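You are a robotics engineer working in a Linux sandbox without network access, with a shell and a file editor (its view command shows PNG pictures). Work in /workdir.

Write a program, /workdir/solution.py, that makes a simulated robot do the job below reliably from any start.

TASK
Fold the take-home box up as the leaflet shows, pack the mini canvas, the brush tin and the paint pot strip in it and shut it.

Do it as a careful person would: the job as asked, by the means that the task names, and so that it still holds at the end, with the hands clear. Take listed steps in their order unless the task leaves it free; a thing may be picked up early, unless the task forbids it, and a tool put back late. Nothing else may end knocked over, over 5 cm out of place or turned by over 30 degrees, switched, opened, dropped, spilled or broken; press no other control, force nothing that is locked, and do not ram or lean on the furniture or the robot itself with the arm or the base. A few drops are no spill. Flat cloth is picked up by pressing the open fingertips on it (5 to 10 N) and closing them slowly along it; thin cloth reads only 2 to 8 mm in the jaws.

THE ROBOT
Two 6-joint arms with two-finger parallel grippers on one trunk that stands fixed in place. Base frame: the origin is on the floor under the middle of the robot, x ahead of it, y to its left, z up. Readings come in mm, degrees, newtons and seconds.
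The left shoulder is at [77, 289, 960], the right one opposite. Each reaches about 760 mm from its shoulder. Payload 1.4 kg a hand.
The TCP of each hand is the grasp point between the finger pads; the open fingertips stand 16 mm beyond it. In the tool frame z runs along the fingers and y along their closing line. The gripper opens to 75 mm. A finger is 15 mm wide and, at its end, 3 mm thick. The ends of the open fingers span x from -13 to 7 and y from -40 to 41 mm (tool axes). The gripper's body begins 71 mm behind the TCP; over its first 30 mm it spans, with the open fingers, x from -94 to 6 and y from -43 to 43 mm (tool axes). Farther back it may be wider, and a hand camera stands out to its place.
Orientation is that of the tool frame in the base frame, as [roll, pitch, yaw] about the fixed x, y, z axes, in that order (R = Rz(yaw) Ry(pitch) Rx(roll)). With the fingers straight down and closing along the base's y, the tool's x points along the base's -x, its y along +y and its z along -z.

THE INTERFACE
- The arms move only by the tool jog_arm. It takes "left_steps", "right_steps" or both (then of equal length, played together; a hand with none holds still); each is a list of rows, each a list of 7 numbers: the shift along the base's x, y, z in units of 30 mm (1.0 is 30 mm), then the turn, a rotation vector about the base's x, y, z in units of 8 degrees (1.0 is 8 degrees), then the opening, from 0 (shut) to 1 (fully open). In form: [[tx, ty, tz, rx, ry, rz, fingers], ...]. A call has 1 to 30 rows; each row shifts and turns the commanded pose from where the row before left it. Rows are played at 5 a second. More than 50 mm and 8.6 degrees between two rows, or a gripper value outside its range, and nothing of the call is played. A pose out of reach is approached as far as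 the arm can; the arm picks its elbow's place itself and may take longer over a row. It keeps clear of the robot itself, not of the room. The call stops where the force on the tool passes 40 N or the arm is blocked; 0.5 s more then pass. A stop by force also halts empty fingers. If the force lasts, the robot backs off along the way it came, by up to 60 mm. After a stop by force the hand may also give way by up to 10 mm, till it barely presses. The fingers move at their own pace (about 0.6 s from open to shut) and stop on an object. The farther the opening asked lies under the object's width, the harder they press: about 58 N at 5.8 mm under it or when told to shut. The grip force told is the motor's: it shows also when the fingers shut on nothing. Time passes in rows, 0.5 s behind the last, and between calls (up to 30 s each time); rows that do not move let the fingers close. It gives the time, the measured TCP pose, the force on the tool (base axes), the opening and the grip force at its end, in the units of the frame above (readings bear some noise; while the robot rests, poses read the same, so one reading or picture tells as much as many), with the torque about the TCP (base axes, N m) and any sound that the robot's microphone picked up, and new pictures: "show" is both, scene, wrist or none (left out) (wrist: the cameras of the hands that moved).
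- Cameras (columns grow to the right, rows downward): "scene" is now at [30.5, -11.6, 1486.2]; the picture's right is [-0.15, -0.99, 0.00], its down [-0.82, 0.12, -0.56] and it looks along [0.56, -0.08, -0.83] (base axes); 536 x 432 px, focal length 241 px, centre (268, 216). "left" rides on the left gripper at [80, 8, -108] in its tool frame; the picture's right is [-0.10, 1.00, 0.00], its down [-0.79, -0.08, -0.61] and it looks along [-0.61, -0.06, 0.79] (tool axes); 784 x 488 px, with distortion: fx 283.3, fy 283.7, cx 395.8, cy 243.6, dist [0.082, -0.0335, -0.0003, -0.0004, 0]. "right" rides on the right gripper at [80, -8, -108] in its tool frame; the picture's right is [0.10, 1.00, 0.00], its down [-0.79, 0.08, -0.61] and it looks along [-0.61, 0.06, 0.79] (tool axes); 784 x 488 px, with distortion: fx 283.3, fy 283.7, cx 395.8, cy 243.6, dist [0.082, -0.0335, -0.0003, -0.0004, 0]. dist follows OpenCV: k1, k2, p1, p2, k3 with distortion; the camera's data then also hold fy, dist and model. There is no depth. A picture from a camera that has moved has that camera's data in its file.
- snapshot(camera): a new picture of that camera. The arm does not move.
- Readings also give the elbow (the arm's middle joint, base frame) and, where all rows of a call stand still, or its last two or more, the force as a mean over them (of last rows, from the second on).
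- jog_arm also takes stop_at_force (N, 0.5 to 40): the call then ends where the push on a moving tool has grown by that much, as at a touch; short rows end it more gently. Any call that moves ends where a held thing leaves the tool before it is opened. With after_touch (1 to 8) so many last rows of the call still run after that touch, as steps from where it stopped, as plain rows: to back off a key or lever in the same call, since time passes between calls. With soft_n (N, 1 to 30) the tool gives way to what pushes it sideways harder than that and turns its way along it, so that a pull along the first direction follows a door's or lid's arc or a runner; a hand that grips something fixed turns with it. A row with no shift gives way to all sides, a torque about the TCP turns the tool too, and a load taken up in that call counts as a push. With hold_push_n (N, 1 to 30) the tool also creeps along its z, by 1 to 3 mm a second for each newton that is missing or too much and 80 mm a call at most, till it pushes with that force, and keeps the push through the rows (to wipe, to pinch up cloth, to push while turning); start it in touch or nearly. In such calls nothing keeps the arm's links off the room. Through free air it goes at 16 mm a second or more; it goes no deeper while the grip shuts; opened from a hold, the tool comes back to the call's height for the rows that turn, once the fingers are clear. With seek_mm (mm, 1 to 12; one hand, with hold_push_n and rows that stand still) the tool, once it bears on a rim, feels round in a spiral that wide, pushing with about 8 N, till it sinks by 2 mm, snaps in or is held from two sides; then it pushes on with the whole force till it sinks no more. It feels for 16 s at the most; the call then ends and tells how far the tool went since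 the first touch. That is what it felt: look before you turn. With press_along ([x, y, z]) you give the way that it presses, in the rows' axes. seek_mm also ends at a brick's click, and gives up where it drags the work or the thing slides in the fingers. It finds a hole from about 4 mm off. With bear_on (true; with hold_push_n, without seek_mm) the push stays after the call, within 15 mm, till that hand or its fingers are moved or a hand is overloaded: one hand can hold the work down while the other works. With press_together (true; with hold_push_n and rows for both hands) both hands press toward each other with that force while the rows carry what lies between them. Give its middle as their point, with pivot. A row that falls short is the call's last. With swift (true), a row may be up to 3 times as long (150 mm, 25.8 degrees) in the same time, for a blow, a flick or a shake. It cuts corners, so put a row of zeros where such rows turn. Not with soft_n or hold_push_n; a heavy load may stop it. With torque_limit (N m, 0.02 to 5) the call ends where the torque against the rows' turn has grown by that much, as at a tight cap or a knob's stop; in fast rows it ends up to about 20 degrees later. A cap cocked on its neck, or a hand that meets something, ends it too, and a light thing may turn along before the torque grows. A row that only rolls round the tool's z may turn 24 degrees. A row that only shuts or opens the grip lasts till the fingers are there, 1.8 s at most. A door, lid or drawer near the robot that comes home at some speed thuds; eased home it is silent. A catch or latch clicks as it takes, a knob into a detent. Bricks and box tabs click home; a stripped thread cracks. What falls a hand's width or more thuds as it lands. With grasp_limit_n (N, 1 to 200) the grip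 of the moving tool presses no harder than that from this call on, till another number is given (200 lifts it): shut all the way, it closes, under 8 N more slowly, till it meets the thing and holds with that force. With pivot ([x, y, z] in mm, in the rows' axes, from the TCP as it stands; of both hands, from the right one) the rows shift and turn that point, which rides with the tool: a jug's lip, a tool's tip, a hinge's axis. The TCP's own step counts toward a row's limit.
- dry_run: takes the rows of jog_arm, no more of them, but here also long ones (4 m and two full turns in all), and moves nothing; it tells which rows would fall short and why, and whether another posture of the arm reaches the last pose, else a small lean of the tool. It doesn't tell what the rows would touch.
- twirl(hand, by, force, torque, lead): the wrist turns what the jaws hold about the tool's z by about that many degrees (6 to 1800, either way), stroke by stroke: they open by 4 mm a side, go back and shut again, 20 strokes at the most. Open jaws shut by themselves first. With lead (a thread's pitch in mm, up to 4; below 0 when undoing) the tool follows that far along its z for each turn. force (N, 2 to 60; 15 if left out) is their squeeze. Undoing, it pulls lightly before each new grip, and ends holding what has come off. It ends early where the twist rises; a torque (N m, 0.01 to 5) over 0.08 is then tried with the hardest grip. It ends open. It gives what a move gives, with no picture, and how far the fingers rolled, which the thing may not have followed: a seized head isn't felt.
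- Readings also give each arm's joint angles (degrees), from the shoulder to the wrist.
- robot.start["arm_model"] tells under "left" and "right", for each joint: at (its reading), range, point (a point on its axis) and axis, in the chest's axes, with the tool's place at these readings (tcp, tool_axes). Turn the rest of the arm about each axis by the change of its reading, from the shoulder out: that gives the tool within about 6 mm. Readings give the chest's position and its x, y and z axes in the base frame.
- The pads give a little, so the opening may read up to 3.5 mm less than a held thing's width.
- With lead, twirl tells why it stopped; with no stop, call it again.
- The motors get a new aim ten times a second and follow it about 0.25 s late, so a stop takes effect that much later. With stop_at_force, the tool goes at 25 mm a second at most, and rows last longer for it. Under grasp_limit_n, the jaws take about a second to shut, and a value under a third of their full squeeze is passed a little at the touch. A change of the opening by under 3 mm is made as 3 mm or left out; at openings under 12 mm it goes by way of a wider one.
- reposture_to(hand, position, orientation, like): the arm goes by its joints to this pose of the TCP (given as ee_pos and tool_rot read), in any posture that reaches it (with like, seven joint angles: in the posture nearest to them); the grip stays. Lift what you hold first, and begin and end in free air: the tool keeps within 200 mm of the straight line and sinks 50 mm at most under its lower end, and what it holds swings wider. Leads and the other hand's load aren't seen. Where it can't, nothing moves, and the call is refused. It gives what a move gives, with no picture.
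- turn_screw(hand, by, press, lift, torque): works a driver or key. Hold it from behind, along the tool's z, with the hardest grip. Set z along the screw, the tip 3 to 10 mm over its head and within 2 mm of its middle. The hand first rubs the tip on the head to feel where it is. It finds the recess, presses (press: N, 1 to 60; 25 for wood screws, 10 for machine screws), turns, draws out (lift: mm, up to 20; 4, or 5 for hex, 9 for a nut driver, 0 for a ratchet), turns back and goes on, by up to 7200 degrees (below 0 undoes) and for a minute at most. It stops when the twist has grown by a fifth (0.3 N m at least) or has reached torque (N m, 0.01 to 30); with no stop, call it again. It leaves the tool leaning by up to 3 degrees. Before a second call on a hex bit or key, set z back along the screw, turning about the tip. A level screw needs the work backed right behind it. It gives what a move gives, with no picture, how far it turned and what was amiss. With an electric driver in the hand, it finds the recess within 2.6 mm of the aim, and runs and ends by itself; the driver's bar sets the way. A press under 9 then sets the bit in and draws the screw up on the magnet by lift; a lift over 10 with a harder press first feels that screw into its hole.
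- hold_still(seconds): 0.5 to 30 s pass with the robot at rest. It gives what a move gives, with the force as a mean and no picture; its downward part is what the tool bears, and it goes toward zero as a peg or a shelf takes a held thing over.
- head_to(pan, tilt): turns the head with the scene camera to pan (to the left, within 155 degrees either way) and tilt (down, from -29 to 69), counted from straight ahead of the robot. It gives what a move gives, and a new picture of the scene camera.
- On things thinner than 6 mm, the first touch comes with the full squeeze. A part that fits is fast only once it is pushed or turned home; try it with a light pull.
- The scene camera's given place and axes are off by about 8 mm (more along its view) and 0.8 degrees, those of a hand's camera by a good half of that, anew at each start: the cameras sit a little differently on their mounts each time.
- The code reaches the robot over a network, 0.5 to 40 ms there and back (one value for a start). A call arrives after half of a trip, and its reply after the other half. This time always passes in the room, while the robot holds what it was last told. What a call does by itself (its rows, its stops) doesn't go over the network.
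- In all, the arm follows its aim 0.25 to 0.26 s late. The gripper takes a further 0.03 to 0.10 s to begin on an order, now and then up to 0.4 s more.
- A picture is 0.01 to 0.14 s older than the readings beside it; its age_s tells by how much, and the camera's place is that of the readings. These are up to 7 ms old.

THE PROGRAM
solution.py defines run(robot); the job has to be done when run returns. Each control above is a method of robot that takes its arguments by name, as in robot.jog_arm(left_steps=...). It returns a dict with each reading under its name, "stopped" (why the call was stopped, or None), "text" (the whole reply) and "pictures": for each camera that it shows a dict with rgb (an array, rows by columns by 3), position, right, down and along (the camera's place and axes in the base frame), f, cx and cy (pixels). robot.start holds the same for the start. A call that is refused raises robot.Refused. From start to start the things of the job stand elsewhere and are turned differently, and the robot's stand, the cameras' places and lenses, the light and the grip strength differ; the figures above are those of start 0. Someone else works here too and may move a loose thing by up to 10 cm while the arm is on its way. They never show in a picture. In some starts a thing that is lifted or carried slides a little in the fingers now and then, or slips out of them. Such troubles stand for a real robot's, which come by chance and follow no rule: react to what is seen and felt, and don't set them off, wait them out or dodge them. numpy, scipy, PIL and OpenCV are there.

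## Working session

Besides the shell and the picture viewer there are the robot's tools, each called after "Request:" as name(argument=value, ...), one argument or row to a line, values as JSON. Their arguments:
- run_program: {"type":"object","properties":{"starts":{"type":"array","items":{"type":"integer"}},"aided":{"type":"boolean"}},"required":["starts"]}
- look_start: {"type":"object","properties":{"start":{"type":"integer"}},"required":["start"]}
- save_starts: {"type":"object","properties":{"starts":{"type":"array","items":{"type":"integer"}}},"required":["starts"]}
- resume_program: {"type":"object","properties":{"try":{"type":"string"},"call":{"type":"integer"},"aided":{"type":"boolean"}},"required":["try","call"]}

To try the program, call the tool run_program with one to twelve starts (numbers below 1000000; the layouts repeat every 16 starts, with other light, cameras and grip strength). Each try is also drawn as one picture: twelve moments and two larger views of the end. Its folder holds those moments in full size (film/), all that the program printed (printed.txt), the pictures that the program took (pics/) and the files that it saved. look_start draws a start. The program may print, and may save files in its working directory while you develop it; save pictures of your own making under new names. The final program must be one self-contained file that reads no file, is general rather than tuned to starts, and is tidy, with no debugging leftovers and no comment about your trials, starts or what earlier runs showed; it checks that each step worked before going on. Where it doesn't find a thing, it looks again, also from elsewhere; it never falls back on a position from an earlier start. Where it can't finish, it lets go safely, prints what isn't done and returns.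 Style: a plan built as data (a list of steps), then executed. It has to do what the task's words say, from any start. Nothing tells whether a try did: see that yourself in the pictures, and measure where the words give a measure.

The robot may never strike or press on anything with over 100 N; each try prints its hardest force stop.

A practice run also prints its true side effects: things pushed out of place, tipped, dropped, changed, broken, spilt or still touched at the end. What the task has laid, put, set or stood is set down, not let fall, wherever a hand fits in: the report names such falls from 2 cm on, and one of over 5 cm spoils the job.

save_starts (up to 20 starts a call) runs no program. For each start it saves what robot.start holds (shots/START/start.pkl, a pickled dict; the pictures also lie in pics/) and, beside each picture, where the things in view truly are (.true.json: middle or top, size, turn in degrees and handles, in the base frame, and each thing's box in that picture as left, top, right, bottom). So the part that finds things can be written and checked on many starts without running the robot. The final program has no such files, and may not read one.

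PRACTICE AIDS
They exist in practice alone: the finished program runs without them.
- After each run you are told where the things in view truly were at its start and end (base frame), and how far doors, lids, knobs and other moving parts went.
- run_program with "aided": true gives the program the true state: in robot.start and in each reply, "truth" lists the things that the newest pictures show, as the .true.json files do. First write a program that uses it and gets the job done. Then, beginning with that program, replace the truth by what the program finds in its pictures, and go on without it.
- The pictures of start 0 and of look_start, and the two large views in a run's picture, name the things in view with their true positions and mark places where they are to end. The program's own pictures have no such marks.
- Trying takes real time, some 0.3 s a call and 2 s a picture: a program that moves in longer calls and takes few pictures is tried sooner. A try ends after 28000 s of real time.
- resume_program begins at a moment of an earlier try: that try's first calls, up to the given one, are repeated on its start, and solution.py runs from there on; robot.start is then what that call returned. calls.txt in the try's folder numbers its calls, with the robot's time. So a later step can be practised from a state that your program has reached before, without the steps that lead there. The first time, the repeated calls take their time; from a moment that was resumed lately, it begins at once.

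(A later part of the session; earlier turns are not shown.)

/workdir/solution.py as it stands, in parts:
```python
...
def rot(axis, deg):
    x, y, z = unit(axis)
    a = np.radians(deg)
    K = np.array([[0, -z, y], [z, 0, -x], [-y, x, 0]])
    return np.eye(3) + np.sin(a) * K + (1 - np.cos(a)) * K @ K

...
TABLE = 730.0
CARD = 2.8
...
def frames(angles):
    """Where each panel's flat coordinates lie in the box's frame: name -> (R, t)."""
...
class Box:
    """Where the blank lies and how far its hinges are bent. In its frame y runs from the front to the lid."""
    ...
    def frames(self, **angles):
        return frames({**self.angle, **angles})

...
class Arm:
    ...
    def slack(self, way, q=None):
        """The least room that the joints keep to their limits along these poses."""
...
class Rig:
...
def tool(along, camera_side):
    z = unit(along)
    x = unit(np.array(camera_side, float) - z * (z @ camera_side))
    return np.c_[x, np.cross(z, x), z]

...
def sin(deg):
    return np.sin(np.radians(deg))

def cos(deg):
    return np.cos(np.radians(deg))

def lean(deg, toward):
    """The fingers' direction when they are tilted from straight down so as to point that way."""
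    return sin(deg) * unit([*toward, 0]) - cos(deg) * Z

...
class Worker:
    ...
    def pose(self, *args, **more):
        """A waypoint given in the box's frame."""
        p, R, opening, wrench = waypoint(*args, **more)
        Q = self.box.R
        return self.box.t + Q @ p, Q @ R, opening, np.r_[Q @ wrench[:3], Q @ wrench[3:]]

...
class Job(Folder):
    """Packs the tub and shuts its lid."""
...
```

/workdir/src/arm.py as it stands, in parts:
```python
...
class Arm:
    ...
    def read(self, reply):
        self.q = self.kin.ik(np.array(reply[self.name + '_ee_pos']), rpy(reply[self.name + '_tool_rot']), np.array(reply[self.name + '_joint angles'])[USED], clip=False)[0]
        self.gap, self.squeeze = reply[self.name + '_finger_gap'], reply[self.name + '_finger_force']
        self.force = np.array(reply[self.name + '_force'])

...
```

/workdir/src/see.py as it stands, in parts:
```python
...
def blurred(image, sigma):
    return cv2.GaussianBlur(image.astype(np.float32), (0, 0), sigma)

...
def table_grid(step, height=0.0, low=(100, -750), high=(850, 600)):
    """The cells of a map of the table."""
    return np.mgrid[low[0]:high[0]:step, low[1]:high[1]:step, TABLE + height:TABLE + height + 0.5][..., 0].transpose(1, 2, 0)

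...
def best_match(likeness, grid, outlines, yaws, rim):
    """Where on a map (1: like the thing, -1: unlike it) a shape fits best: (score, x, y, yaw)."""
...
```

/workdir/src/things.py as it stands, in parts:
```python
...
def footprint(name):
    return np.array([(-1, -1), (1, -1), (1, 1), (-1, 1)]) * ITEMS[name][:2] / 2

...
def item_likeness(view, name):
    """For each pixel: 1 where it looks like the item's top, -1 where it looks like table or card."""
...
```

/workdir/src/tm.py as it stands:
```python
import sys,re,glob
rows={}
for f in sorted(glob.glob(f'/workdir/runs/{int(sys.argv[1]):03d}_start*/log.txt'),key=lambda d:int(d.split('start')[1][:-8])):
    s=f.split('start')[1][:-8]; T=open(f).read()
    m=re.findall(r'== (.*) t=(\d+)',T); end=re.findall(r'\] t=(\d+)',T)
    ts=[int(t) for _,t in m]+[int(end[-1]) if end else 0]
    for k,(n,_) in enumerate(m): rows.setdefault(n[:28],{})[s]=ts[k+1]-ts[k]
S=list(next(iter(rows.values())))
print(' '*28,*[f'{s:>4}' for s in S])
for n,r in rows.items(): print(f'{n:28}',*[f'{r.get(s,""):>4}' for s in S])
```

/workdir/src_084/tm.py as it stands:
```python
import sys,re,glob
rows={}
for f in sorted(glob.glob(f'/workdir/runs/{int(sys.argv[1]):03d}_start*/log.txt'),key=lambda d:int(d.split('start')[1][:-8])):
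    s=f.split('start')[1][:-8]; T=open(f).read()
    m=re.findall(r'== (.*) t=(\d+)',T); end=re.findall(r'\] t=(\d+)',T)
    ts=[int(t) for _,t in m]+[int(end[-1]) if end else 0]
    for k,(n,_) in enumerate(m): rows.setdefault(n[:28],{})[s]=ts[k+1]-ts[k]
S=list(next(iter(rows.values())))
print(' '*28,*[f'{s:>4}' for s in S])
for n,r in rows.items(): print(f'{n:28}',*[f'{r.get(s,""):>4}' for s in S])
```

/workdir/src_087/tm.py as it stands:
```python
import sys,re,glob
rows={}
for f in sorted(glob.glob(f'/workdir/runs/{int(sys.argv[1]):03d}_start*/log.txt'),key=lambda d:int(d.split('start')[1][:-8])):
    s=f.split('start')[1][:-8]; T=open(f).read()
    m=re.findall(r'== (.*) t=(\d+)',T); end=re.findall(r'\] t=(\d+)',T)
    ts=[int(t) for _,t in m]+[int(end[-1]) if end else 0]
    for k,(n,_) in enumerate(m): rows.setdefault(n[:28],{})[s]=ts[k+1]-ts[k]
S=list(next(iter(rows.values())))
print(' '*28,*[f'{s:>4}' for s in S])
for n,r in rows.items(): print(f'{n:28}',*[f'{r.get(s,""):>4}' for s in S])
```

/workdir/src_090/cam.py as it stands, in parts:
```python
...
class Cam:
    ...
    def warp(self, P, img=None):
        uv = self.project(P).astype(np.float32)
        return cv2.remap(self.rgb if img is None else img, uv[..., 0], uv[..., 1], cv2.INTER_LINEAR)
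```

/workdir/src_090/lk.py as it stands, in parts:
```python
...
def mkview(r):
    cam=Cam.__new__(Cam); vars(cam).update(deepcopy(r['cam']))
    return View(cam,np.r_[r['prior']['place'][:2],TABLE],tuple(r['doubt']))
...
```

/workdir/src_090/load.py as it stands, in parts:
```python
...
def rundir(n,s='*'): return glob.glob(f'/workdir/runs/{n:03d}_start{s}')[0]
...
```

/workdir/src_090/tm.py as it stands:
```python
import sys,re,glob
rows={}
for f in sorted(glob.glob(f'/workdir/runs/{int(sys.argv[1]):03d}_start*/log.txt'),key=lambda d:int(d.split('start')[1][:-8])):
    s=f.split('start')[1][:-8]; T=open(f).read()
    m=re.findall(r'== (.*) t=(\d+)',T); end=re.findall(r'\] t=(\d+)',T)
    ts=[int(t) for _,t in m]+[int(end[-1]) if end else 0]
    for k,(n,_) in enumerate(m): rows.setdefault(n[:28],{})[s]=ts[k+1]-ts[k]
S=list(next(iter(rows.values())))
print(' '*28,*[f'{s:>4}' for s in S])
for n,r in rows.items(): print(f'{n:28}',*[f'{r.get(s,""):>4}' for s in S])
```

```bash
cd /workdir/runs; ls 092_start75/pics/*.png | sed 's/.*\///' | awk -F_ '{print $1+0,$0}' | sort -n | tail -8; python3 - <<'P'
import os; os.chdir('/workdir/src')
exec(open('lk.py').read())
L=pickle.load(open(rundir(92,75)+'/looks.pkl','rb'))
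name='paint pot strip'; ims=[]
for r in L:
    if r['kind']=='view' and r['n'] in (872,875,880):
        v=mkview(r); lk=item_likeness(v,name)
        grid=table_grid(3.0,18,(170,-50),(500,400))
        for k in (1,.6): print(r['n'],r['name'],np.round(best_match(v.cam.warp(grid,blurred(lk,1.2/v.pixel)),grid,[footprint(name)*[1,k]],range(0,180,6),9),2).tolist())
        if r['n']!=880: ims.append(np.hstack([cv2.resize(v.cam.rgb[...,::-1].astype(np.uint8),(640,400)),cv2.resize(np.dstack([(lk*127+128).astype(np.uint8)]*3),(640,400))]))
cv2.imwrite('/tmp/m.png',np.vstack(ims))
P
```

```text
1070 1070_right.png
1073 1073_scene.png
1075 1075_right.png
1076 1076_scene.png
1078 1078_right.png
1081 1081_scene.png
1083 1083_right.png
1084 1084_scene.png
872 right [0.49, 320.0, 193.0, 102.0]
872 right [0.34, 317.0, 193.0, 96.0]
875 scene [0.62, 314.0, 193.0, 102.0]
875 scene [0.43, 305.0, 193.0, 102.0]
880 right [0.51, 320.0, 193.0, 102.0]
880 right [0.36, 317.0, 193.0, 96.0]
```

View /tmp/m.png

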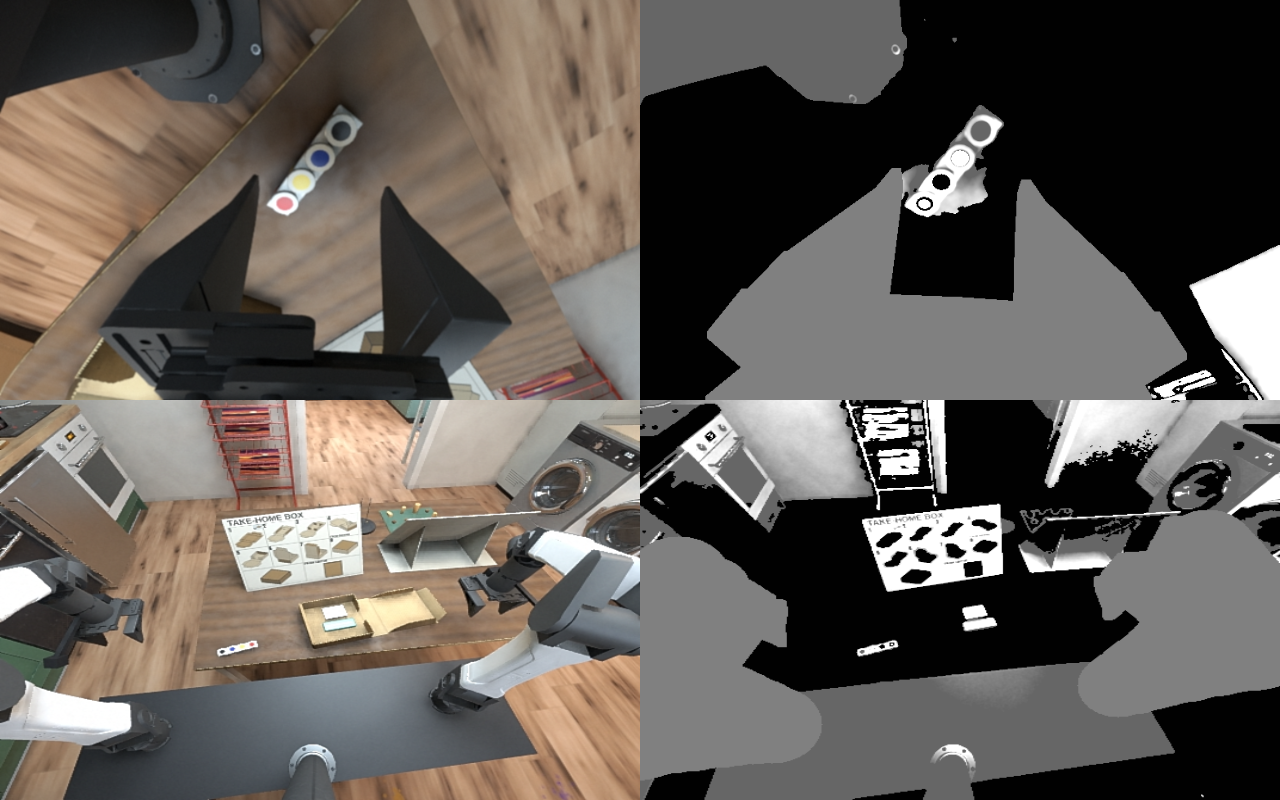

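```bash
cd /workdir/src; cat > /tmp/re.py <<'P'
import os,pickle,numpy as np
G={'__name__':'x'}; exec(open('/workdir/solution.py').read(),G); globals().update(G)
st=pickle.load(open('/workdir/shots/0/start.pkl','rb'))
rig=Rig(type('R',(),dict(start=st))); j=Job(rig); print(rig.arm['right'].kin.range.tolist())
def at(name,grip,angle,sa=89):
    sx, sy, side = (1 if name[-1] == 'N' else -1), (1 if name[0] == 'b' else -1), 'side' + name[-1]
    facing, tilt, ahead = grip
    Q, t = frames({side: 89, name: max(angle, ahead)})[name]
    tip = Q @ [sx * 117, sy * (128 + 10 * facing), CARD / 2] + t
    R = Q @ tool([-sx * cos(tilt), sy * sin(tilt), 0], facing * sy * Y)
    return j.pose(tip, R, 0)
for x in (452,432,416):
  for y in (-190,-220,-250,-280):
    j.box=Box(x,y,182); out=[]
    for name in ('fearF','bearF','fearN','bearN'):
        r=[]
        for g in [(f,t,0) for t in (0,-12,12) for f in (-1,1)]:
            way=[at(name,g,a) for a in np.linspace(0,148,5)]; p,R=way[0][:2]
            r.append(round(rig.arm['right'].slack([(np.r_[p[:2],TABLE+95],R)]+way)))
        out.append(r)
    hs=[]
    for hx in (55,-55):
        tip=np.array([hx,-188,3.8]); hs.append(max(round(rig.arm['left'].slack([(np.r_[p[:2],TABLE+95],Q),(p,Q)])) for k in (0,10,20,30) for t in (42,52) for p,Q,*_ in [j.pose(tip,rot(Y,k)@tool(lean(t,(0,1)),X))]))
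    print(x,y,*out,hs)
P
python3 /tmp/re.py; cd ../runs; for s in 65 66 67 68 71 73 74 75; do echo "## $s $(grep -h ' table ' 092_start$s/log.txt | cut -c1-30)"; awk '/== turn the near back/{p=1} /== crease the wall/{p=0} p' 092_start$s/log.txt | grep -E " grip |tight|TROUBLE" | cut -c1-110; done
```

```text
## 65 2 table 304.0 676.0 410.0 [250
246 grip r 87,117,31 e=0,-1,-1/0,-0,-0 F=1,0,0 g=2.1/50 sideN=90
264 grip r -87,139,32 e=-0,1,0/0,0,-0 F=-3,-0,-0 g=2.3/50 sideF=89
283 grip r -88,-139,33 e=-1,-1,1/-0,0,-0 F=2,2,1 g=2.3/35 sideF=89
309 grip r 86,-119,35 e=-1,-1,3/-0,0,-0 F=1,1,0 g=2.1/50 sideN=89 fearN=1 box=402,-167,732,189,0
## 66 2 table 356.0 732.0 446.0 [285
325 grip r 88,119,33 e=1,1,1/1,-0,-0 F=-1,0,-0 g=2.0/59 sideN=89
345 grip r -80,141,15 e=6,3,-17/1,0,-0 F=2,1,0 g=2.0/59 sideF=89 front=0 box=441,-226,732,176,0
365 grip r -77,-139,36 e=-0,-2,3/-1,-0,-1 F=-2,-1,-0 g=2.2/59 sideF=88 fearF=11
418 grip r 88,-114,25 e=1,4,-7/0,1,0 F=2,-1,-1 g=2.0/59 sideN=88 box=440,-226,732,179,0
## 67 2 table 200.0 576.0 458.0 [281
246 grip r 89,116,32 e=1,-2,0/-0,-1,0 F=2,1,0 g=2.2/50 sideN=90 bearN=1
266 grip r -87,137,31 e=-0,-1,-1/0,1,0 F=-1,0,4 g=2.2/50 sideF=89
284 grip r -76,-140,35 e=0,-3,3/-1,-0,0 F=4,2,1 g=2.2/50 sideF=88 fearF=12
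310 grip r 87,-118,32 e=-0,0,0/0,-0,0 F=3,2,1 g=2.2/50 sideN=89 fearN=1 box=394,-176,732,178,0
## 68 2 table 228.0 632.0 414.0 [286
186 grip r 88,118,29 e=1,-0,-3/-0,-1,-0 F=-2,-2,0 g=2.0/52 sideN=90
206 grip r -88,138,31 e=-1,-0,-1/0,0,-0 F=4,0,-0 g=2.2/32 sideF=89 box=396,-172,732,184,0
226 grip r -78,-141,38 e=-2,-4,6/0,-0,-0 F=-2,-2,0 g=2.2/52 sideF=87 fearF=11
253 grip r 87,-122,32 e=0,-3,0/-1,0,-0 F=2,2,0 g=2.0/52 sideN=89 fearN=1
## 71 2 table 252.0 612.0 398.0 [279
196 grip r 87,118,32 e=0,-0,-0/0,-0,-0 F=1,1,4 g=1.9/59 sideN=90 bearN=-0
215 grip r -89,138,32 e=-2,0,0/-0,0,1 F=-2,1,-0 g=2.2/36 sideF=89 bearF=-1
233 grip r -86,-141,34 e=0,-3,2/-0,0,1 F=-2,-0,0 g=2.2/43 sideF=89
259 grip r 87,-117,32 e=0,1,0/-0,0,0 F=-0,-3,-1 g=1.9/59 sideN=89 fearN=0
## 73 2 table 304.0 672.0 502.0 [313
249 grip r 85,117,33 e=-2,-1,1/0,-0,0 F=-0,0,0 g=1.9/59 sideN=90
269 grip r -85,139,28 e=1,1,-4/-0,-0,0 F=1,1,1 g=2.2/59 sideF=89 front=-0
289 grip r -77,-139,31 e=0,-2,-1/-0,0,-0 F=-2,0,2 g=1.9/59 sideF=89 fearF=12 back=0
315 grip r 86,-120,33 e=-0,-2,1/-1,0,0 F=-0,1,-0 g=1.9/59 sideN=89 box=389,-167,732,186,0
## 74 2 table 196.0 572.0 518.0 [287
158 grip r 88,117,33 e=1,-1,1/-0,-1,-0 F=2,-1,-0 g=2.1/54 sideN=90
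177 grip r -87,140,33 e=-1,2,1/-0,-0,-0 F=0,-1,-0 g=2.1/54 sideF=88 bearF=0
195 grip r -76,-139,34 e=1,-2,2/-0,-0,0 F=1,2,0 g=2.3/54 sideF=88 fearF=12
222 grip r 86,-117,31 e=-0,1,-1/0,0,-0 F=2,2,-0 g=2.1/55 sideN=89 box=393,-166,732,184,0
## 75 2 table 248.0 604.0 326.0 [257
233 grip r 93,115,26 e=5,-3,-6/-0,-2,-0 F=-2,-0,1 g=2.3/29 sideN=90 front=-2 box=390,-183,733,181,0
253 grip r -90,136,34 e=-3,-2,2/-1,1,0 F=4,-2,1 g=2.1/54 sideF=89 front=-2 box=401,-180,732,184,0
273 grip r -77,-138,32 e=-1,-1,-1/0,-0,-0 F=-3,-1,-1 g=2.1/54 sideF=88 fearF=11
302 grip r 88,-117,30 e=1,1,-2/0,-0,0 F=1,1,3 g=2.1/54 sideN=89Traceback (most recent call last):
  File "/tmp/re.py", line 1, in <module>
    import os,pickle,numpy as np
    import re
  File "/tmp/re.py", line 1, in <module>
    import os,pickle,numpy as np
    from numpy.__config__ import show_config
    from numpy._core._multiarray_umath import (
    from . import (
    import ast
    _line_pattern = re.compile(r"(.*?(?:\r\n|\n|\r|$))")
AttributeError: module 're' has no attribute 'compile' (consider renaming '/tmp/re.py' since it has the same name as the standard library module named 're' and prevents importing that standard library module)
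```

```bash
cd /workdir/src; python3 tm.py 92 | cut -c1-200; cd ../runs; for s in 65 66 67 68 71 73 74 75; do echo "## $s"; awk '/== fold the front wall/{p=1} /== fold the flap/{p=0} p' 092_start$s/log.txt | grep -E " low | shut |rocked|hard|ironed|again|bear|astride|click|TROUBLE" | cut -c1-120; done; grep -H "TROUBLE\|passed its" 092*/log.txt | grep -v "not where it seems" | cut -c1-140
```

```text
                               64   65   66   67   68   71   73   74   75
find the blank and the thing    2    3    3    3    3    3    3    3    2
find the hands                  4    4    4    3    4    3    3    4    4
make room                     124   86   93   30   29   61   27    0   67
lay the blank straight         53   32   70   37   34   32   38   37   31
calibrate the left hand        21   22   21   21   21   21   21   21   21
calibrate the right hand       22   22   23   23   22   23   23   23   22
fold the far side up          118   49   52  101   51   50   97   66   64
fold the near side up         254  131  193  100   75   90  156   79  109
turn the near back ear in      68   66   72   83   71   63   71   52   71
turn the far back ear in       42   39   43   47   44   44   42   42   42
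turn the far front ear in      92   38   39   36   38   36   37   35   38
turn the near front ear in          50   92   48   50   50   50   49   53
crease the wall top                105  117   89   96   92   94   90   89
fold the front wall up and r       111  120  163  111  106  122  117  227
fold the flap in                    60   48   48   47   62   49   63   78
fold the far wing up               122   87   96   85  100   84   83   68
fold the far wing in                55   37   34   36  112   37   38   72
fold the near wing up              334  122  110  189  142  106  171  116
fold the near wing in               54   35    0    0   39   37   31   37
keep the near back ear in            0    0    0    0    0    0    0    0
keep the far back ear in             0   74    0    0   71   67    0    0
bring the tub within reach o        41   30   36   41   28   28   41   22
pack the brush tin                  47   70   44   47   48   45   48   43
pack the mini canvas                41   93   32   71   38   38   87   73
pack the paint pot strip            50   68   49   38   78   43   39  314
fold the back wall up               63   68   61   59   65   60   62     
shut the lid                       109  113  110   93  113  104  330     
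## 65
453 low l 19,-78,15 e=0,0,0/0,0,0 F=2,-4,4 g=26.7/2 inner=56
460 alone l 19,-78,14 e=0,0,-0/-0,0,-0 F=2,-3,3 g=26.7/2 bearF=88
465 shut l 15,-82,16 e=-3,3,2/4,1,-0 F=-3,4,2 g=10.6/48 top=70 inner=106 back=-2 box=377,-157,734,184,1
467 rocked 6 l 24,-91,17 e=6,-4,4/3,-2,0 F=-4,2,6 g=8.7/40 sideN=89 sideF=89 top=76 inner=104 box=372,-149,749,186,10
469 hard l 23,-88,12 e=5,-1,0/4,-2,1 F=-3,1,16 g=8.7/39 top=80 inner=101 box=372,-151,735,185,2
472 ironed l 19,-94,1 e=0,0,0/0,-0,0 F=1,-2,1 g=18.6/0 inner=100 back=0 box=373,-148,731,185,0
   ! 473  heard: click, click
## 66
573 low l 18,-77,17 e=0,0,0/0,0,0 F=1,-4,5 g=26.6/3 inner=54
580 alone l 18,-77,17 e=0,-0,-0/-0,0,0 F=1,-2,5 g=26.5/2 bearF=74
585 shut l 13,-80,20 e=-5,5,6/6,1,-0 F=-2,3,1 g=11.8/58 sideN=89 sideF=89 top=71 inner=103 box=414,-129,733,180,1
587 rocked 6 l 16,-84,23 e=-2,2,9/6,-0,1 F=-5,1,7 g=8.6/40 top=74 inner=107 box=416,-125,753,183,12
589 hard l 15,-80,18 e=-3,6,6/7,-0,1 F=-3,1,16 g=8.6/40 top=76 inner=105 back=-2 box=416,-128,738,182,4
592 ironed l 15,-85,1 e=0,0,0/0,0,0 F=-0,-0,1 g=12.7/0 top=78 inner=102 back=0 box=416,-123,731,182,0
596 again l 18,-88,20 e=-0,-1,4/1,0,0 F=1,-0,-2 g=13.6/0 top=79 inner=100 box=414,-123,731,180,0
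   ! 598  heard: click, click
599 shut l 21,-88,10 e=3,-1,-4/-0,-1,0 F=-2,3,-0 g=8.4/59 top=81
## 67
444 low l 21,-78,13 e=0,0,0/0,0,0 F=3,-3,3 g=28.3/1 inner=58
457 shut l 17,-87,10 e=-1,0,-4/-0,0,0 F=-2,3,0 g=8.4/50 sideN=88 sideF=88 top=72 inner=108 box=383,-160,733,178,1
459 hard l 18,-87,7 e=0,1,-5/1,-0,1 F=-4,4,16 g=8.4/50 top=75 inner=106 box=383,-157,732,179,0
462 ironed l 17,-91,2 e=0,0,0/0,0,0 F=0,-1,-1 g=18.5/0 top=76 inner=103
465 again l 22,-89,12 e=4,-2,-4/-1,-1,-0 F=0,-1,-2 g=13.7/0 
468 shut l 20,-88,3 e=2,-1,-11/-1,-1,0 F=-5,4,1 g=8.4/50 top=78 box=382,-157,732,177,0
470 hard l 24,-92,2 e=6,-4,-10/0,-2,0 F=-5,3,16 g=8.4/49 box=380,-153,731,178,0
472 ironed l 24,-93,2 e=6,-5,-8/-1,-2,0 F=-3,2,16 g=8.9/27 
475 again l 22,-91,10 e=4,-4,-7/-0,-1,-0 F=-0,-1,-1 g=13.7/0 inner=101
478 shut l 21,-91,3 e=3,-4,-11/-1,-1,-0 F=-5,4,1 g=8.4/50 box=380,-155,732,177,0
480 hard l 22,-91,2 e=3,-3,-10/0,-2,1 F=-5,3,13 g=8.4/50 inner=103 box=381,-153,731,178,0
482 ironed l 22,-93,2 e=4,-4,-8/-0,-2,1 F=-3,2,15 g=8.9/27 
485 again l 18,-88,13 e=-0,-1,-3/0,-1,-0 F=-2,2,-1 g=13.9/0 inner=101 box=381,-155,731,177,0
492 look [385,355|91,85%] off=0.9,-3.0,0.7 fearF:85/90 bearF:99/93 top:51/78 inner:127/101 
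500 bear 0 l 1,-76,56 e=1,1,3/0,0,-0 F=2,-0,2 g=74.9/0 top=80 inner=99
   ! 501  heard: click, click
502 bear 14 l 2,-75,55 e=2,2,2/1,-1,0 F=0,-0,16 g=74.9/0 top=82 inner=98
509 look [395,359|93,84%] off=0.8,-2.6,-0.3 bearF:99/93 top:90/82 inner:90/97 
## 68
393 low l 20,-76,12 e=0,0,0/0,0,0 F=2,-3,4 g=26.4/2 fearN=90 inner=59
400 alone l 20,-76,12 e=0,0,-0/-0,0,-0 F=2,-4,4 g=26.4/2 bearF=90
407 shut l 16,-87,14 e=-2,-0,-0/-0,0,0 F=-2,2,0 g=8.4/52 sideN=88 sideF=88 top=73 inner=107
409 hard l 18,-86,12 e=0,2,-0/1,-0,0 F=-3,2,17 g=8.4/52 top=76 inner=105
   ! 410  heard: click, click
411 ironed l 14,-87,3 e=-4,1,-7/1,0,0 F=-3,2,15 g=8.8/22 top=80 inner=101 box=388,-159,731,184,0
## 71
392 low l 20,-77,13 e=0,0,0/0,0,0 F=3,-4,4 g=25.3/3 fearN=90 inner=60
399 alone l 20,-77,13 e=-0,-0,-0/-0,0,-0 F=3,-3,4 g=25.3/2 bearF=86
406 shut l 17,-88,12 e=-1,-1,-2/-0,1,-0 F=-2,4,-0 g=8.6/59 sideN=89 top=80 inner=100 box=387,-164,732,185,0
   ! 407  heard: click, click
408 hard l 16,-88,10 e=-2,-0,-2/1,-1,0 F=-3,2,14 g=8.3/59 
## 73
454 low l 20,-78,13 e=0,0,0/0,0,0 F=3,-3,4 g=27.2/1 fearN=90 inner=57
461 alone l 20,-78,13 e=-0,0,-0/-0,0,-0 F=2,-2,4 g=27.2/2 bearF=83
468 shut l 18,-86,15 e=0,1,1/0,0,1 F=-3,5,1 g=8.3/59 sideN=88 top=71 inner=109 box=386,-152,733,185,1
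470 hard l 20,-85,12 e=2,3,0/1,-1,1 F=-4,3,16 g=8.3/59 top=73 inner=108
472 ironed l 17,-89,2 e=-1,-1,-8/-0,-0,1 F=-4,2,14 g=9.0/27 top=78 inner=102 box=388,-147,731,187,0
475 again l 18,-87,15 e=-0,0,-1/0,-0,0 F=0,-1,-1 g=13.8/0 box=387,-149,732,186,0
478 shut l 21,-88,3 e=3,-1,-11/-0,-1,0 F=-2,3,0 g=8.3/59 top=79 box=385,-150,732,185,0
   ! 479  heard: click, click
480 hard l 21,-86,2 e=2,1,-10/1,-1,1 F=-5,2,14 g=8.3/58 inner=101 box=388,-149,732,186,0
488 look [378,362|88,87%] off=1.0,1.4,0.7 bearF:87/83 top:90/79 inner:90/100 
## 74
353 low l 22,-79,12 e=0,0,0/0,0,0 F=1,-3,4 g=26.0/1 inner=60 box=387,-165,731,184,0
360 alone l 23,-79,11 e=0,-0,-0/-0,0,-0 F=2,-3,3 g=26.0/2 bearF=88
367 shut l 18,-90,13 e=-0,-2,-1/-1,0,-0 F=-1,-1,-1 g=8.4/54 sideF=88 top=72 inner=108 box=385,-163,733,182,1
369 hard l 18,-89,8 e=0,-1,-4/1,-1,0 F=-5,2,15 g=8.6/54 top=74 inner=106 box=387,-161,731,183,0
371 ironed l 16,-91,2 e=-2,-3,-8/-0,-0,0 F=-4,3,15 g=9.3/8 top=79 inner=102 box=387,-159,731,183,0
374 again l 17,-89,15 e=-1,-2,-1/0,-0,0 F=0,-0,-1 g=14.2/0 box=387,-161,732,183,0
377 shut l 22,-89,5 e=3,-1,-9/-0,-1,-0 F=-3,4,-2 g=8.4/54 box=386,-164,732,183,0
   ! 378  heard: click, click
379 hard l 24,-88,3 e=5,-0,-9/1,-2,1 F=-4,4,13 g=8.4/54 box=387,-162,731,183,0
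387 look [421,324|93,78%] off=1.6,-2.3,-0.5 bearF:93/88 top:90/79 inner:90/100 inner=100
## 75
530 low l 15,-80,15 e=0,0,0/0,0,0 F=-0,-2,4 g=25.4/3 inner=58
537 alone l 15,-80,15 e=0,0,-0/-0,0,0 F=-0,-2,5 g=25.4/2 bearF=91
543 shut l 11,-82,16 e=-6,5,2/1,1,0 F=-3,5,-1 g=8.5/54 sideN=88 sideF=88 top=74 inner=106 back=-2 box=391,-167,734,186,2
545 hard l 12,-81,15 e=-6,6,3/2,0,1 F=-4,2,17 g=8.5/54 box=392,-165,732,187,0
   ! 546  heard: click, click
547 ironed l 11,-84,4 e=-7,3,-6/1,1,1 F=-4,3,13 g=8.9/23 top=80 inner=100 back=-0 box=393,-162,732,188,0
092_start64/log.txt:   ! 306 stopped in row 21 (right hand): the force on the tool passed its limit
092_start65/log.txt:   ! 470 stopped in row 2 (left hand): the force on the tool passed its limit a
092_start65/log.txt:   ! 553 stopped in row 13 (right hand): the force on the tool passed its limit
092_start65/log.txt:728 TROUBLE the box is not where it was 
092_start65/log.txt:   ! 754 stopped in row 4 (right hand): the force on the tool passed its limit 
092_start66/log.txt:   ! 437 stopped in row 4 (right hand): the force on the tool passed its limit 
092_start66/log.txt:   ! 590 stopped in row 2 (left hand): the force on the tool passed its limit a
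092_start67/log.txt:   ! 91 stopped in row 3 (right hand): the force on the tool passed its limit 
092_start67/log.txt:   ! 169 stopped in row 2 (right hand): the force on the tool passed its limit 
092_start67/log.txt:   ! 460 stopped in row 2 (left hand): the force on the tool passed its limit a
092_start68/log.txt:   ! 119 stopped in row 5 (right hand): the force on the tool passed its limit 
092_start68/log.txt:   ! 121 stopped in row 3 (right hand): the force on the tool passed its limit 
092_start71/log.txt:   ! 127 stopped in row 3 (right hand): the force on the tool passed its limit 
092_start73/log.txt:   ! 213 stopped in row 2 (right hand): the force on the tool passed its limit 
092_start73/log.txt:   ! 622 stopped in row 3 (right hand): the force on the tool passed its limit 
092_start73/log.txt:   ! 642 stopped in row 2 (right hand): the force on the tool passed its limit 
092_start74/log.txt:   ! 515 stopped in row 4 (right hand): the force on the tool passed its limit 
092_start74/log.txt:   ! 629 stopped in row 4 (right hand): the force on the tool passed its limit 
092_start74/log.txt:948 TROUBLE the lid is not under the fingers back=49 lid=54 flap=-1 box=362,-196,731,193,0
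092_start74/log.txt:963 TROUBLE the right hand cannot reach [ 384. -345. 1022.] [-20.8  29.3  61.4  96.9  61.  -29.9] 
092_start74/log.txt:980 TROUBLE the right hand cannot reach [ 384. -346. 1022.] [-20.9  29.3  61.4  97.   61.1 -30. ] 
092_start75/log.txt:   ! 55 stopped in row 5 (left hand): the force on the tool passed its limit a
092_start75/log.txt:   ! 156 stopped in row 9 (right hand): the force on the tool passed its limit 
```

```bash
mv /tmp/re.py /tmp/reach.py; rm -rf /tmp/__pycache__; cd /workdir/src; python3 /tmp/reach.py; cd ../runs; awk '/== fold the near wing up/{p=1} /== fold the near wing in/{p=0} p' 092_start65/log.txt | cut -c1-140 | grep -v " aim "; awk '/== turn the near front/{p=1} /== fold the front wall/{p=0} p' 092_start66/log.txt | cut -c1-140 | head -24
```

```text
[[-148.0, 173.0], [-88.0, 118.0], [2.0, 175.0], [-88.0, 88.0], [2.0, 178.0], [-118.0, 118.0]]
452 -190 [-90, 6, -90, -90, -90, -90] [-129, 21, -133, 18, -124, -29] [28, -151, 22, -144, 20, -157] [30, -118, 33, -112, 22, -123] [29, 54]
452 -220 [-90, 10, -90, -90, -105, -90] [-125, 21, -129, 16, -121, -28] [28, -146, 25, -140, 20, -152] [30, -124, 32, -117, 22, -129] [29, 55]
452 -250 [-112, 13, -90, 3, -108, -90] [-122, 20, -125, 14, -117, -4] [28, -142, 28, -135, 20, -148] [30, -129, 32, -122, 22, -135] [29, 54]
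452 -280 [-116, 16, -90, 10, -112, -90] [-118, 18, -121, 11, -113, -90] [28, -137, 30, -130, 20, -143] [30, -135, 30, -128, 22, -141] [29, 54]
432 -190 [-90, 6, -90, -90, -100, -90] [-130, 25, -134, 23, -125, 11] [22, -152, 26, -146, 13, -159] [24, -118, 31, -111, 15, -124] [23, 53]
432 -220 [-108, 9, -90, 5, -104, -90] [-126, 25, -130, 20, -121, 11] [22, -148, 29, -141, 13, -154] [24, -124, 31, -117, 15, -130] [23, 53]
432 -250 [-112, 12, -115, 8, -107, 2] [-122, 21, -126, 16, -117, 10] [22, -143, 29, -136, 13, -150] [24, -130, 31, -122, 15, -136] [23, 53]
432 -280 [-116, 16, -119, 11, -111, 7] [-118, 18, -121, 13, -113, 9] [22, -138, 29, -131, 13, -145] [24, -135, 31, -128, 15, -142] [23, 53]
416 -190 [-103, 5, -90, 1, -100, -15] [-130, 29, -135, 24, -125, 16] [16, -154, 24, -147, 8, -160] [18, -117, 26, -111, 10, -124] [17, 50]
416 -220 [-107, 8, -90, 4, -103, 6] [-126, 25, -130, 20, -121, 17] [16, -149, 24, -142, 8, -156] [18, -124, 26, -116, 10, -131] [17, 51]
416 -250 [-111, 12, -115, 7, -107, 10] [-122, 21, -126, 16, -117, 16] [16, -144, 24, -137, 8, -152] [18, -130, 26, -122, 10, -137] [17, 53]
416 -280 [-116, 15, -119, 10, -111, 13] [-118, 17, -122, 12, -113, 15] [16, -139, 24, -131, 8, -146] [18, -136, 26, -128, 10, -143] [17, 50]
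CKPT 17 615 == fold the near wing up t=995
629 look [477,373|93,85%] off=-0.4,-0.7,0.4 top:90/81 inner:90/99 wingF:95/99 box=411,-176,731,186,0
629 stroke wingN from 1: 35 0 1 score 10 
637 landed -2.5 w-1.9 r 114,232,-1 e=8,-8,-3/-2,3,-1 F=4,0,23 g=41.6/14 box=406,-175,732,186,0
639 tipped False w-9.7 r 111,233,10 e=7,-7,-3/0,-1,0 F=0,1,25 g=33.8/0 
644 glance [92,408|87,85%] off=0.3,1.1,0.5 top:90/81 inner:90/98 wingN:6/0 
646 landed -3.2 w-3.7 r 113,238,-1 e=8,-2,-3/-1,3,-1 F=4,0,22 g=39.8/5 wingN=2 box=401,-175,732,186,0
648 tipped True w-3.7 r 112,240,12 e=8,-1,-0/2,-1,0 F=2,2,27 g=39.8/15 wingN=29
650 top w-3.7 r 109,240,15 e=7,-1,-0/2,-1,1 F=1,2,22 g=39.8/14 wingN=39
654 rolled 35 d22 to 70 g55 r 95,231,18 e=12,-9,-2/-0,-1,1 F=5,-0,24 g=49.7/0 wingN=14 box=405,-169,732,188,0
656 closed g13 r 94,231,18 e=11,-9,-2/0,-2,1 F=4,1,24 g=49.7/0 
661 glance [90,395|88,83%] off=-0.0,-0.3,0.3 top:90/81 inner:90/98 
663 rolled 35 d22 to 71 g55 r 93,236,18 e=10,-5,-2/1,-1,2 F=5,-0,26 g=49.2/0 
665 closed g13 r 93,236,18 e=10,-5,-2/1,-1,2 F=5,1,24 g=49.2/0 
670 glance [85,402|82,85%] off=0.6,0.2,0.4 top:90/81 inner:90/98 
672 rolled 35 d22 to 68 g55 r 89,235,18 e=6,-6,-2/1,-0,1 F=3,1,25 g=50.6/0 
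674 closed g12 r 89,235,18 e=6,-6,-2/1,-0,1 F=4,1,25 g=50.6/0 
679 glance [90,406|86,84%] off=0.5,-0.0,0.5 top:90/81 inner:90/98 
681 rolled 35 d22 to 68 g55 r 86,237,18 e=3,-3,-2/1,1,2 F=3,0,26 g=52.7/0 wingN=65
683 closed g13 r 87,237,18 e=3,-3,-2/1,1,2 F=4,2,26 g=52.7/0 
688 glance [90,396|86,84%] off=-0.5,-0.2,0.5 top:90/81 inner:90/98 wingN=34
695 look [442,346,143|88,85,89%] off=0.1,0.2,0.6 top:90/81 inner:90/98 
709 look [460,379|91,88%] off=0.6,0.2,0.9 top:90/81 inner:90/98 box=417,-185,731,187,0
709 stroke wingN from 32: 35 0 1 score 7 
717 rolled 30 d27 to 87 g48 r 89,232,15 e=12,-8,-2/0,-2,2 F=5,0,29 g=45.3/0 wingN=1 box=504,-204,733,173,1
723 closed g16 r 75,232,6 e=12,-8,-2/0,-2,1 F=4,2,29 g=12.2/0 
728 unexplained flap 66 wingN=8
728 unexplained bearN 94 
728 unexplained wingN 27 
728 unexplained wingF 95 
728 glance [37,196|43,45%] off=-36.1,-0.9,7.1 bearN:87/93 top:90/81 inner:90/98 flap:52/68 wingN:23/8 wingF:91/99 
728 TROUBLE the box is not where it was 
735 unexplained flap 59 wingN=11 box=505,-202,732,173,0
735 unexplained bearN 95 
735 unexplained wingF 74 
735 poor 30 [213,102,19|40,24,15%] off=-119.5,8.7,7.0 bearN:100/93 top:90/81 inner:90/98 flap:57/68 wingN:79/11 wingF:26/99 
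735 look [387,314,130|93,86,88%] off=0.5,-2.9,0.2 top:90/81 inner:90/98 wingF:95/99 
743 lag [-15.  -7.] box=458,-192,731,175,0
744 lag [-5. -4.] box=451,-194,731,176,0
751 look [439,343|93,90%] off=0.8,-2.6,-0.0 top:90/81 inner:90/98 wingF:95/99 box=449,-195,731,176,0
   ! 754 stopped in row 4 (right hand): the force on the tool passed its limit 
762 lag [ 7. -7.  1. -1.] box=432,-187,731,178,0
763 lag [ 8. -6.  3. -1.] 
764 lag [ 7. -5.  4. -1.] 
774 look [457,344|93,89%] off=0.9,-3.2,-0.3 top:90/81 inner:90/98 box=431,-185,732,179,0
788 look [475,353|94,84%] off=-0.1,-2.1,0.4 top:90/81 inner:90/98 box=419,-183,731,179,0
788 stroke wingN from 11: 44 0 -1 score 1 
795 landed -2.5 w-3.9 r 105,237,0 e=-1,-3,-2/-1,1,0 F=-2,0,15 g=39.6/14 wingN=14
797 tipped True w-3.9 r 102,238,11 e=-1,-2,-1/-1,-0,0 F=2,0,18 g=39.6/14 wingN=42
799 top w-5.8 r 97,238,18 e=-2,-2,0/-1,-0,0 F=2,0,12 g=37.7/14 wingN=62
803 rolled 40 d24 to 86 g49 r 83,237,19 e=5,-3,-2/-1,-2,-0 F=7,1,19 g=46.9/4 wingN=75 box=421,-183,732,179,0
   ! 804 stopped in row 3 (right hand): the held thing left the tool; the comma
807 closed g13 r 83,236,18 e=0,0,0/0,0,-0 F=0,-1,1 g=39.1/2 wingN=62 box=425,-180,732,181,0
812 glance [86,325|81,80%] off=0.8,-2.0,0.0 top:90/81 inner:90/98 wingN=35
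814 rolled 35 d27 to 97 g44 r 75,238,15 e=2,-2,-2/-1,0,0 F=7,1,22 g=40.0/0 wingN=96
820 closed g16 r 65,238,7 e=3,-2,-2/-1,-1,0 F=4,2,19 g=12.4/0 wingN=144
825 glance [112,312|84,79%] off=-0.2,-1.9,0.1 top:90/81 inner:90/98 wingN=81
832 look [508,337,188|92,83,87%] off=-0.3,-0.1,0.7 top:90/81 inner:90/98 top=81
CKPT 11 377 == turn the near front ear in t=613
383 aim [207|92%] r 0.1,-0.2,-0.0,-0.9,-1.1,-0.8 
389 aim [268|82%] l -0.1,-0.1,-0.2,1.3,-1.5,0.3 
393 lag [ 7.  1.  5. -0.] box=438,-225,732,178,0
394 lag [3. 1. 6. 1.] 
395 lag [3. 1. 6. 1.] 
405 unexplained front -0 
405 look [380,319|91,81%] off=5.7,0.0,-0.1 sideN:69/72 bearN:98/94 
408 aim [223|94%] l -0.1,0.0,-0.5,2.7,1.4,-1.2 
411 hold l -59,-187,4 e=-4,1,-0/0,1,0 F=4,-1,14 g=0.0/44 
413 aim [116|83%] r -0.6,0.1,-0.2,1.7,1.7,-1.3 
418 grip r 88,-114,25 e=1,4,-7/0,1,0 F=2,-1,-1 g=2.0/59 sideN=88 box=440,-226,732,179,0
421 top r 69,-63,28 e=-0,1,-4/0,-1,-1 F=-3,-2,-3 g=2.0/59 sideN=89 fearN=146 front=-2 box=443,-227,734,180,0
430 look [399,355,239|93,86,91%] off=4.0,0.3,-0.3  sideN=73 fearN=83 front=-0 box=442,-227,732,180,0
CKPT 12 430 == crease the wall top t=705
436 aim [172|87%] r -0.3,-0.0,-0.0,0.3,1.0,-1.4 
   ! 437 stopped in row 4 (right hand): the force on the tool passed its limit 
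440 lag [-7. -3.] box=427,-141,731,179,0
441 lag [-4. -6.] box=425,-139,731,179,0
442 lag [-5. -5.] 
449 look [398,329|93,87%] off=2.6,-1.0,0.5  
451 aim [194|91%] r -0.2,0.2,0.2,-1.1,0.6,-0.6 
463 look [409,374|93,93%] off=3.0,-0.7,-0.2  box=408,-117,731,181,0
465 aim [260|94%] l -0.1,0.1,0.5,-0.8,1.9,0.8 
```

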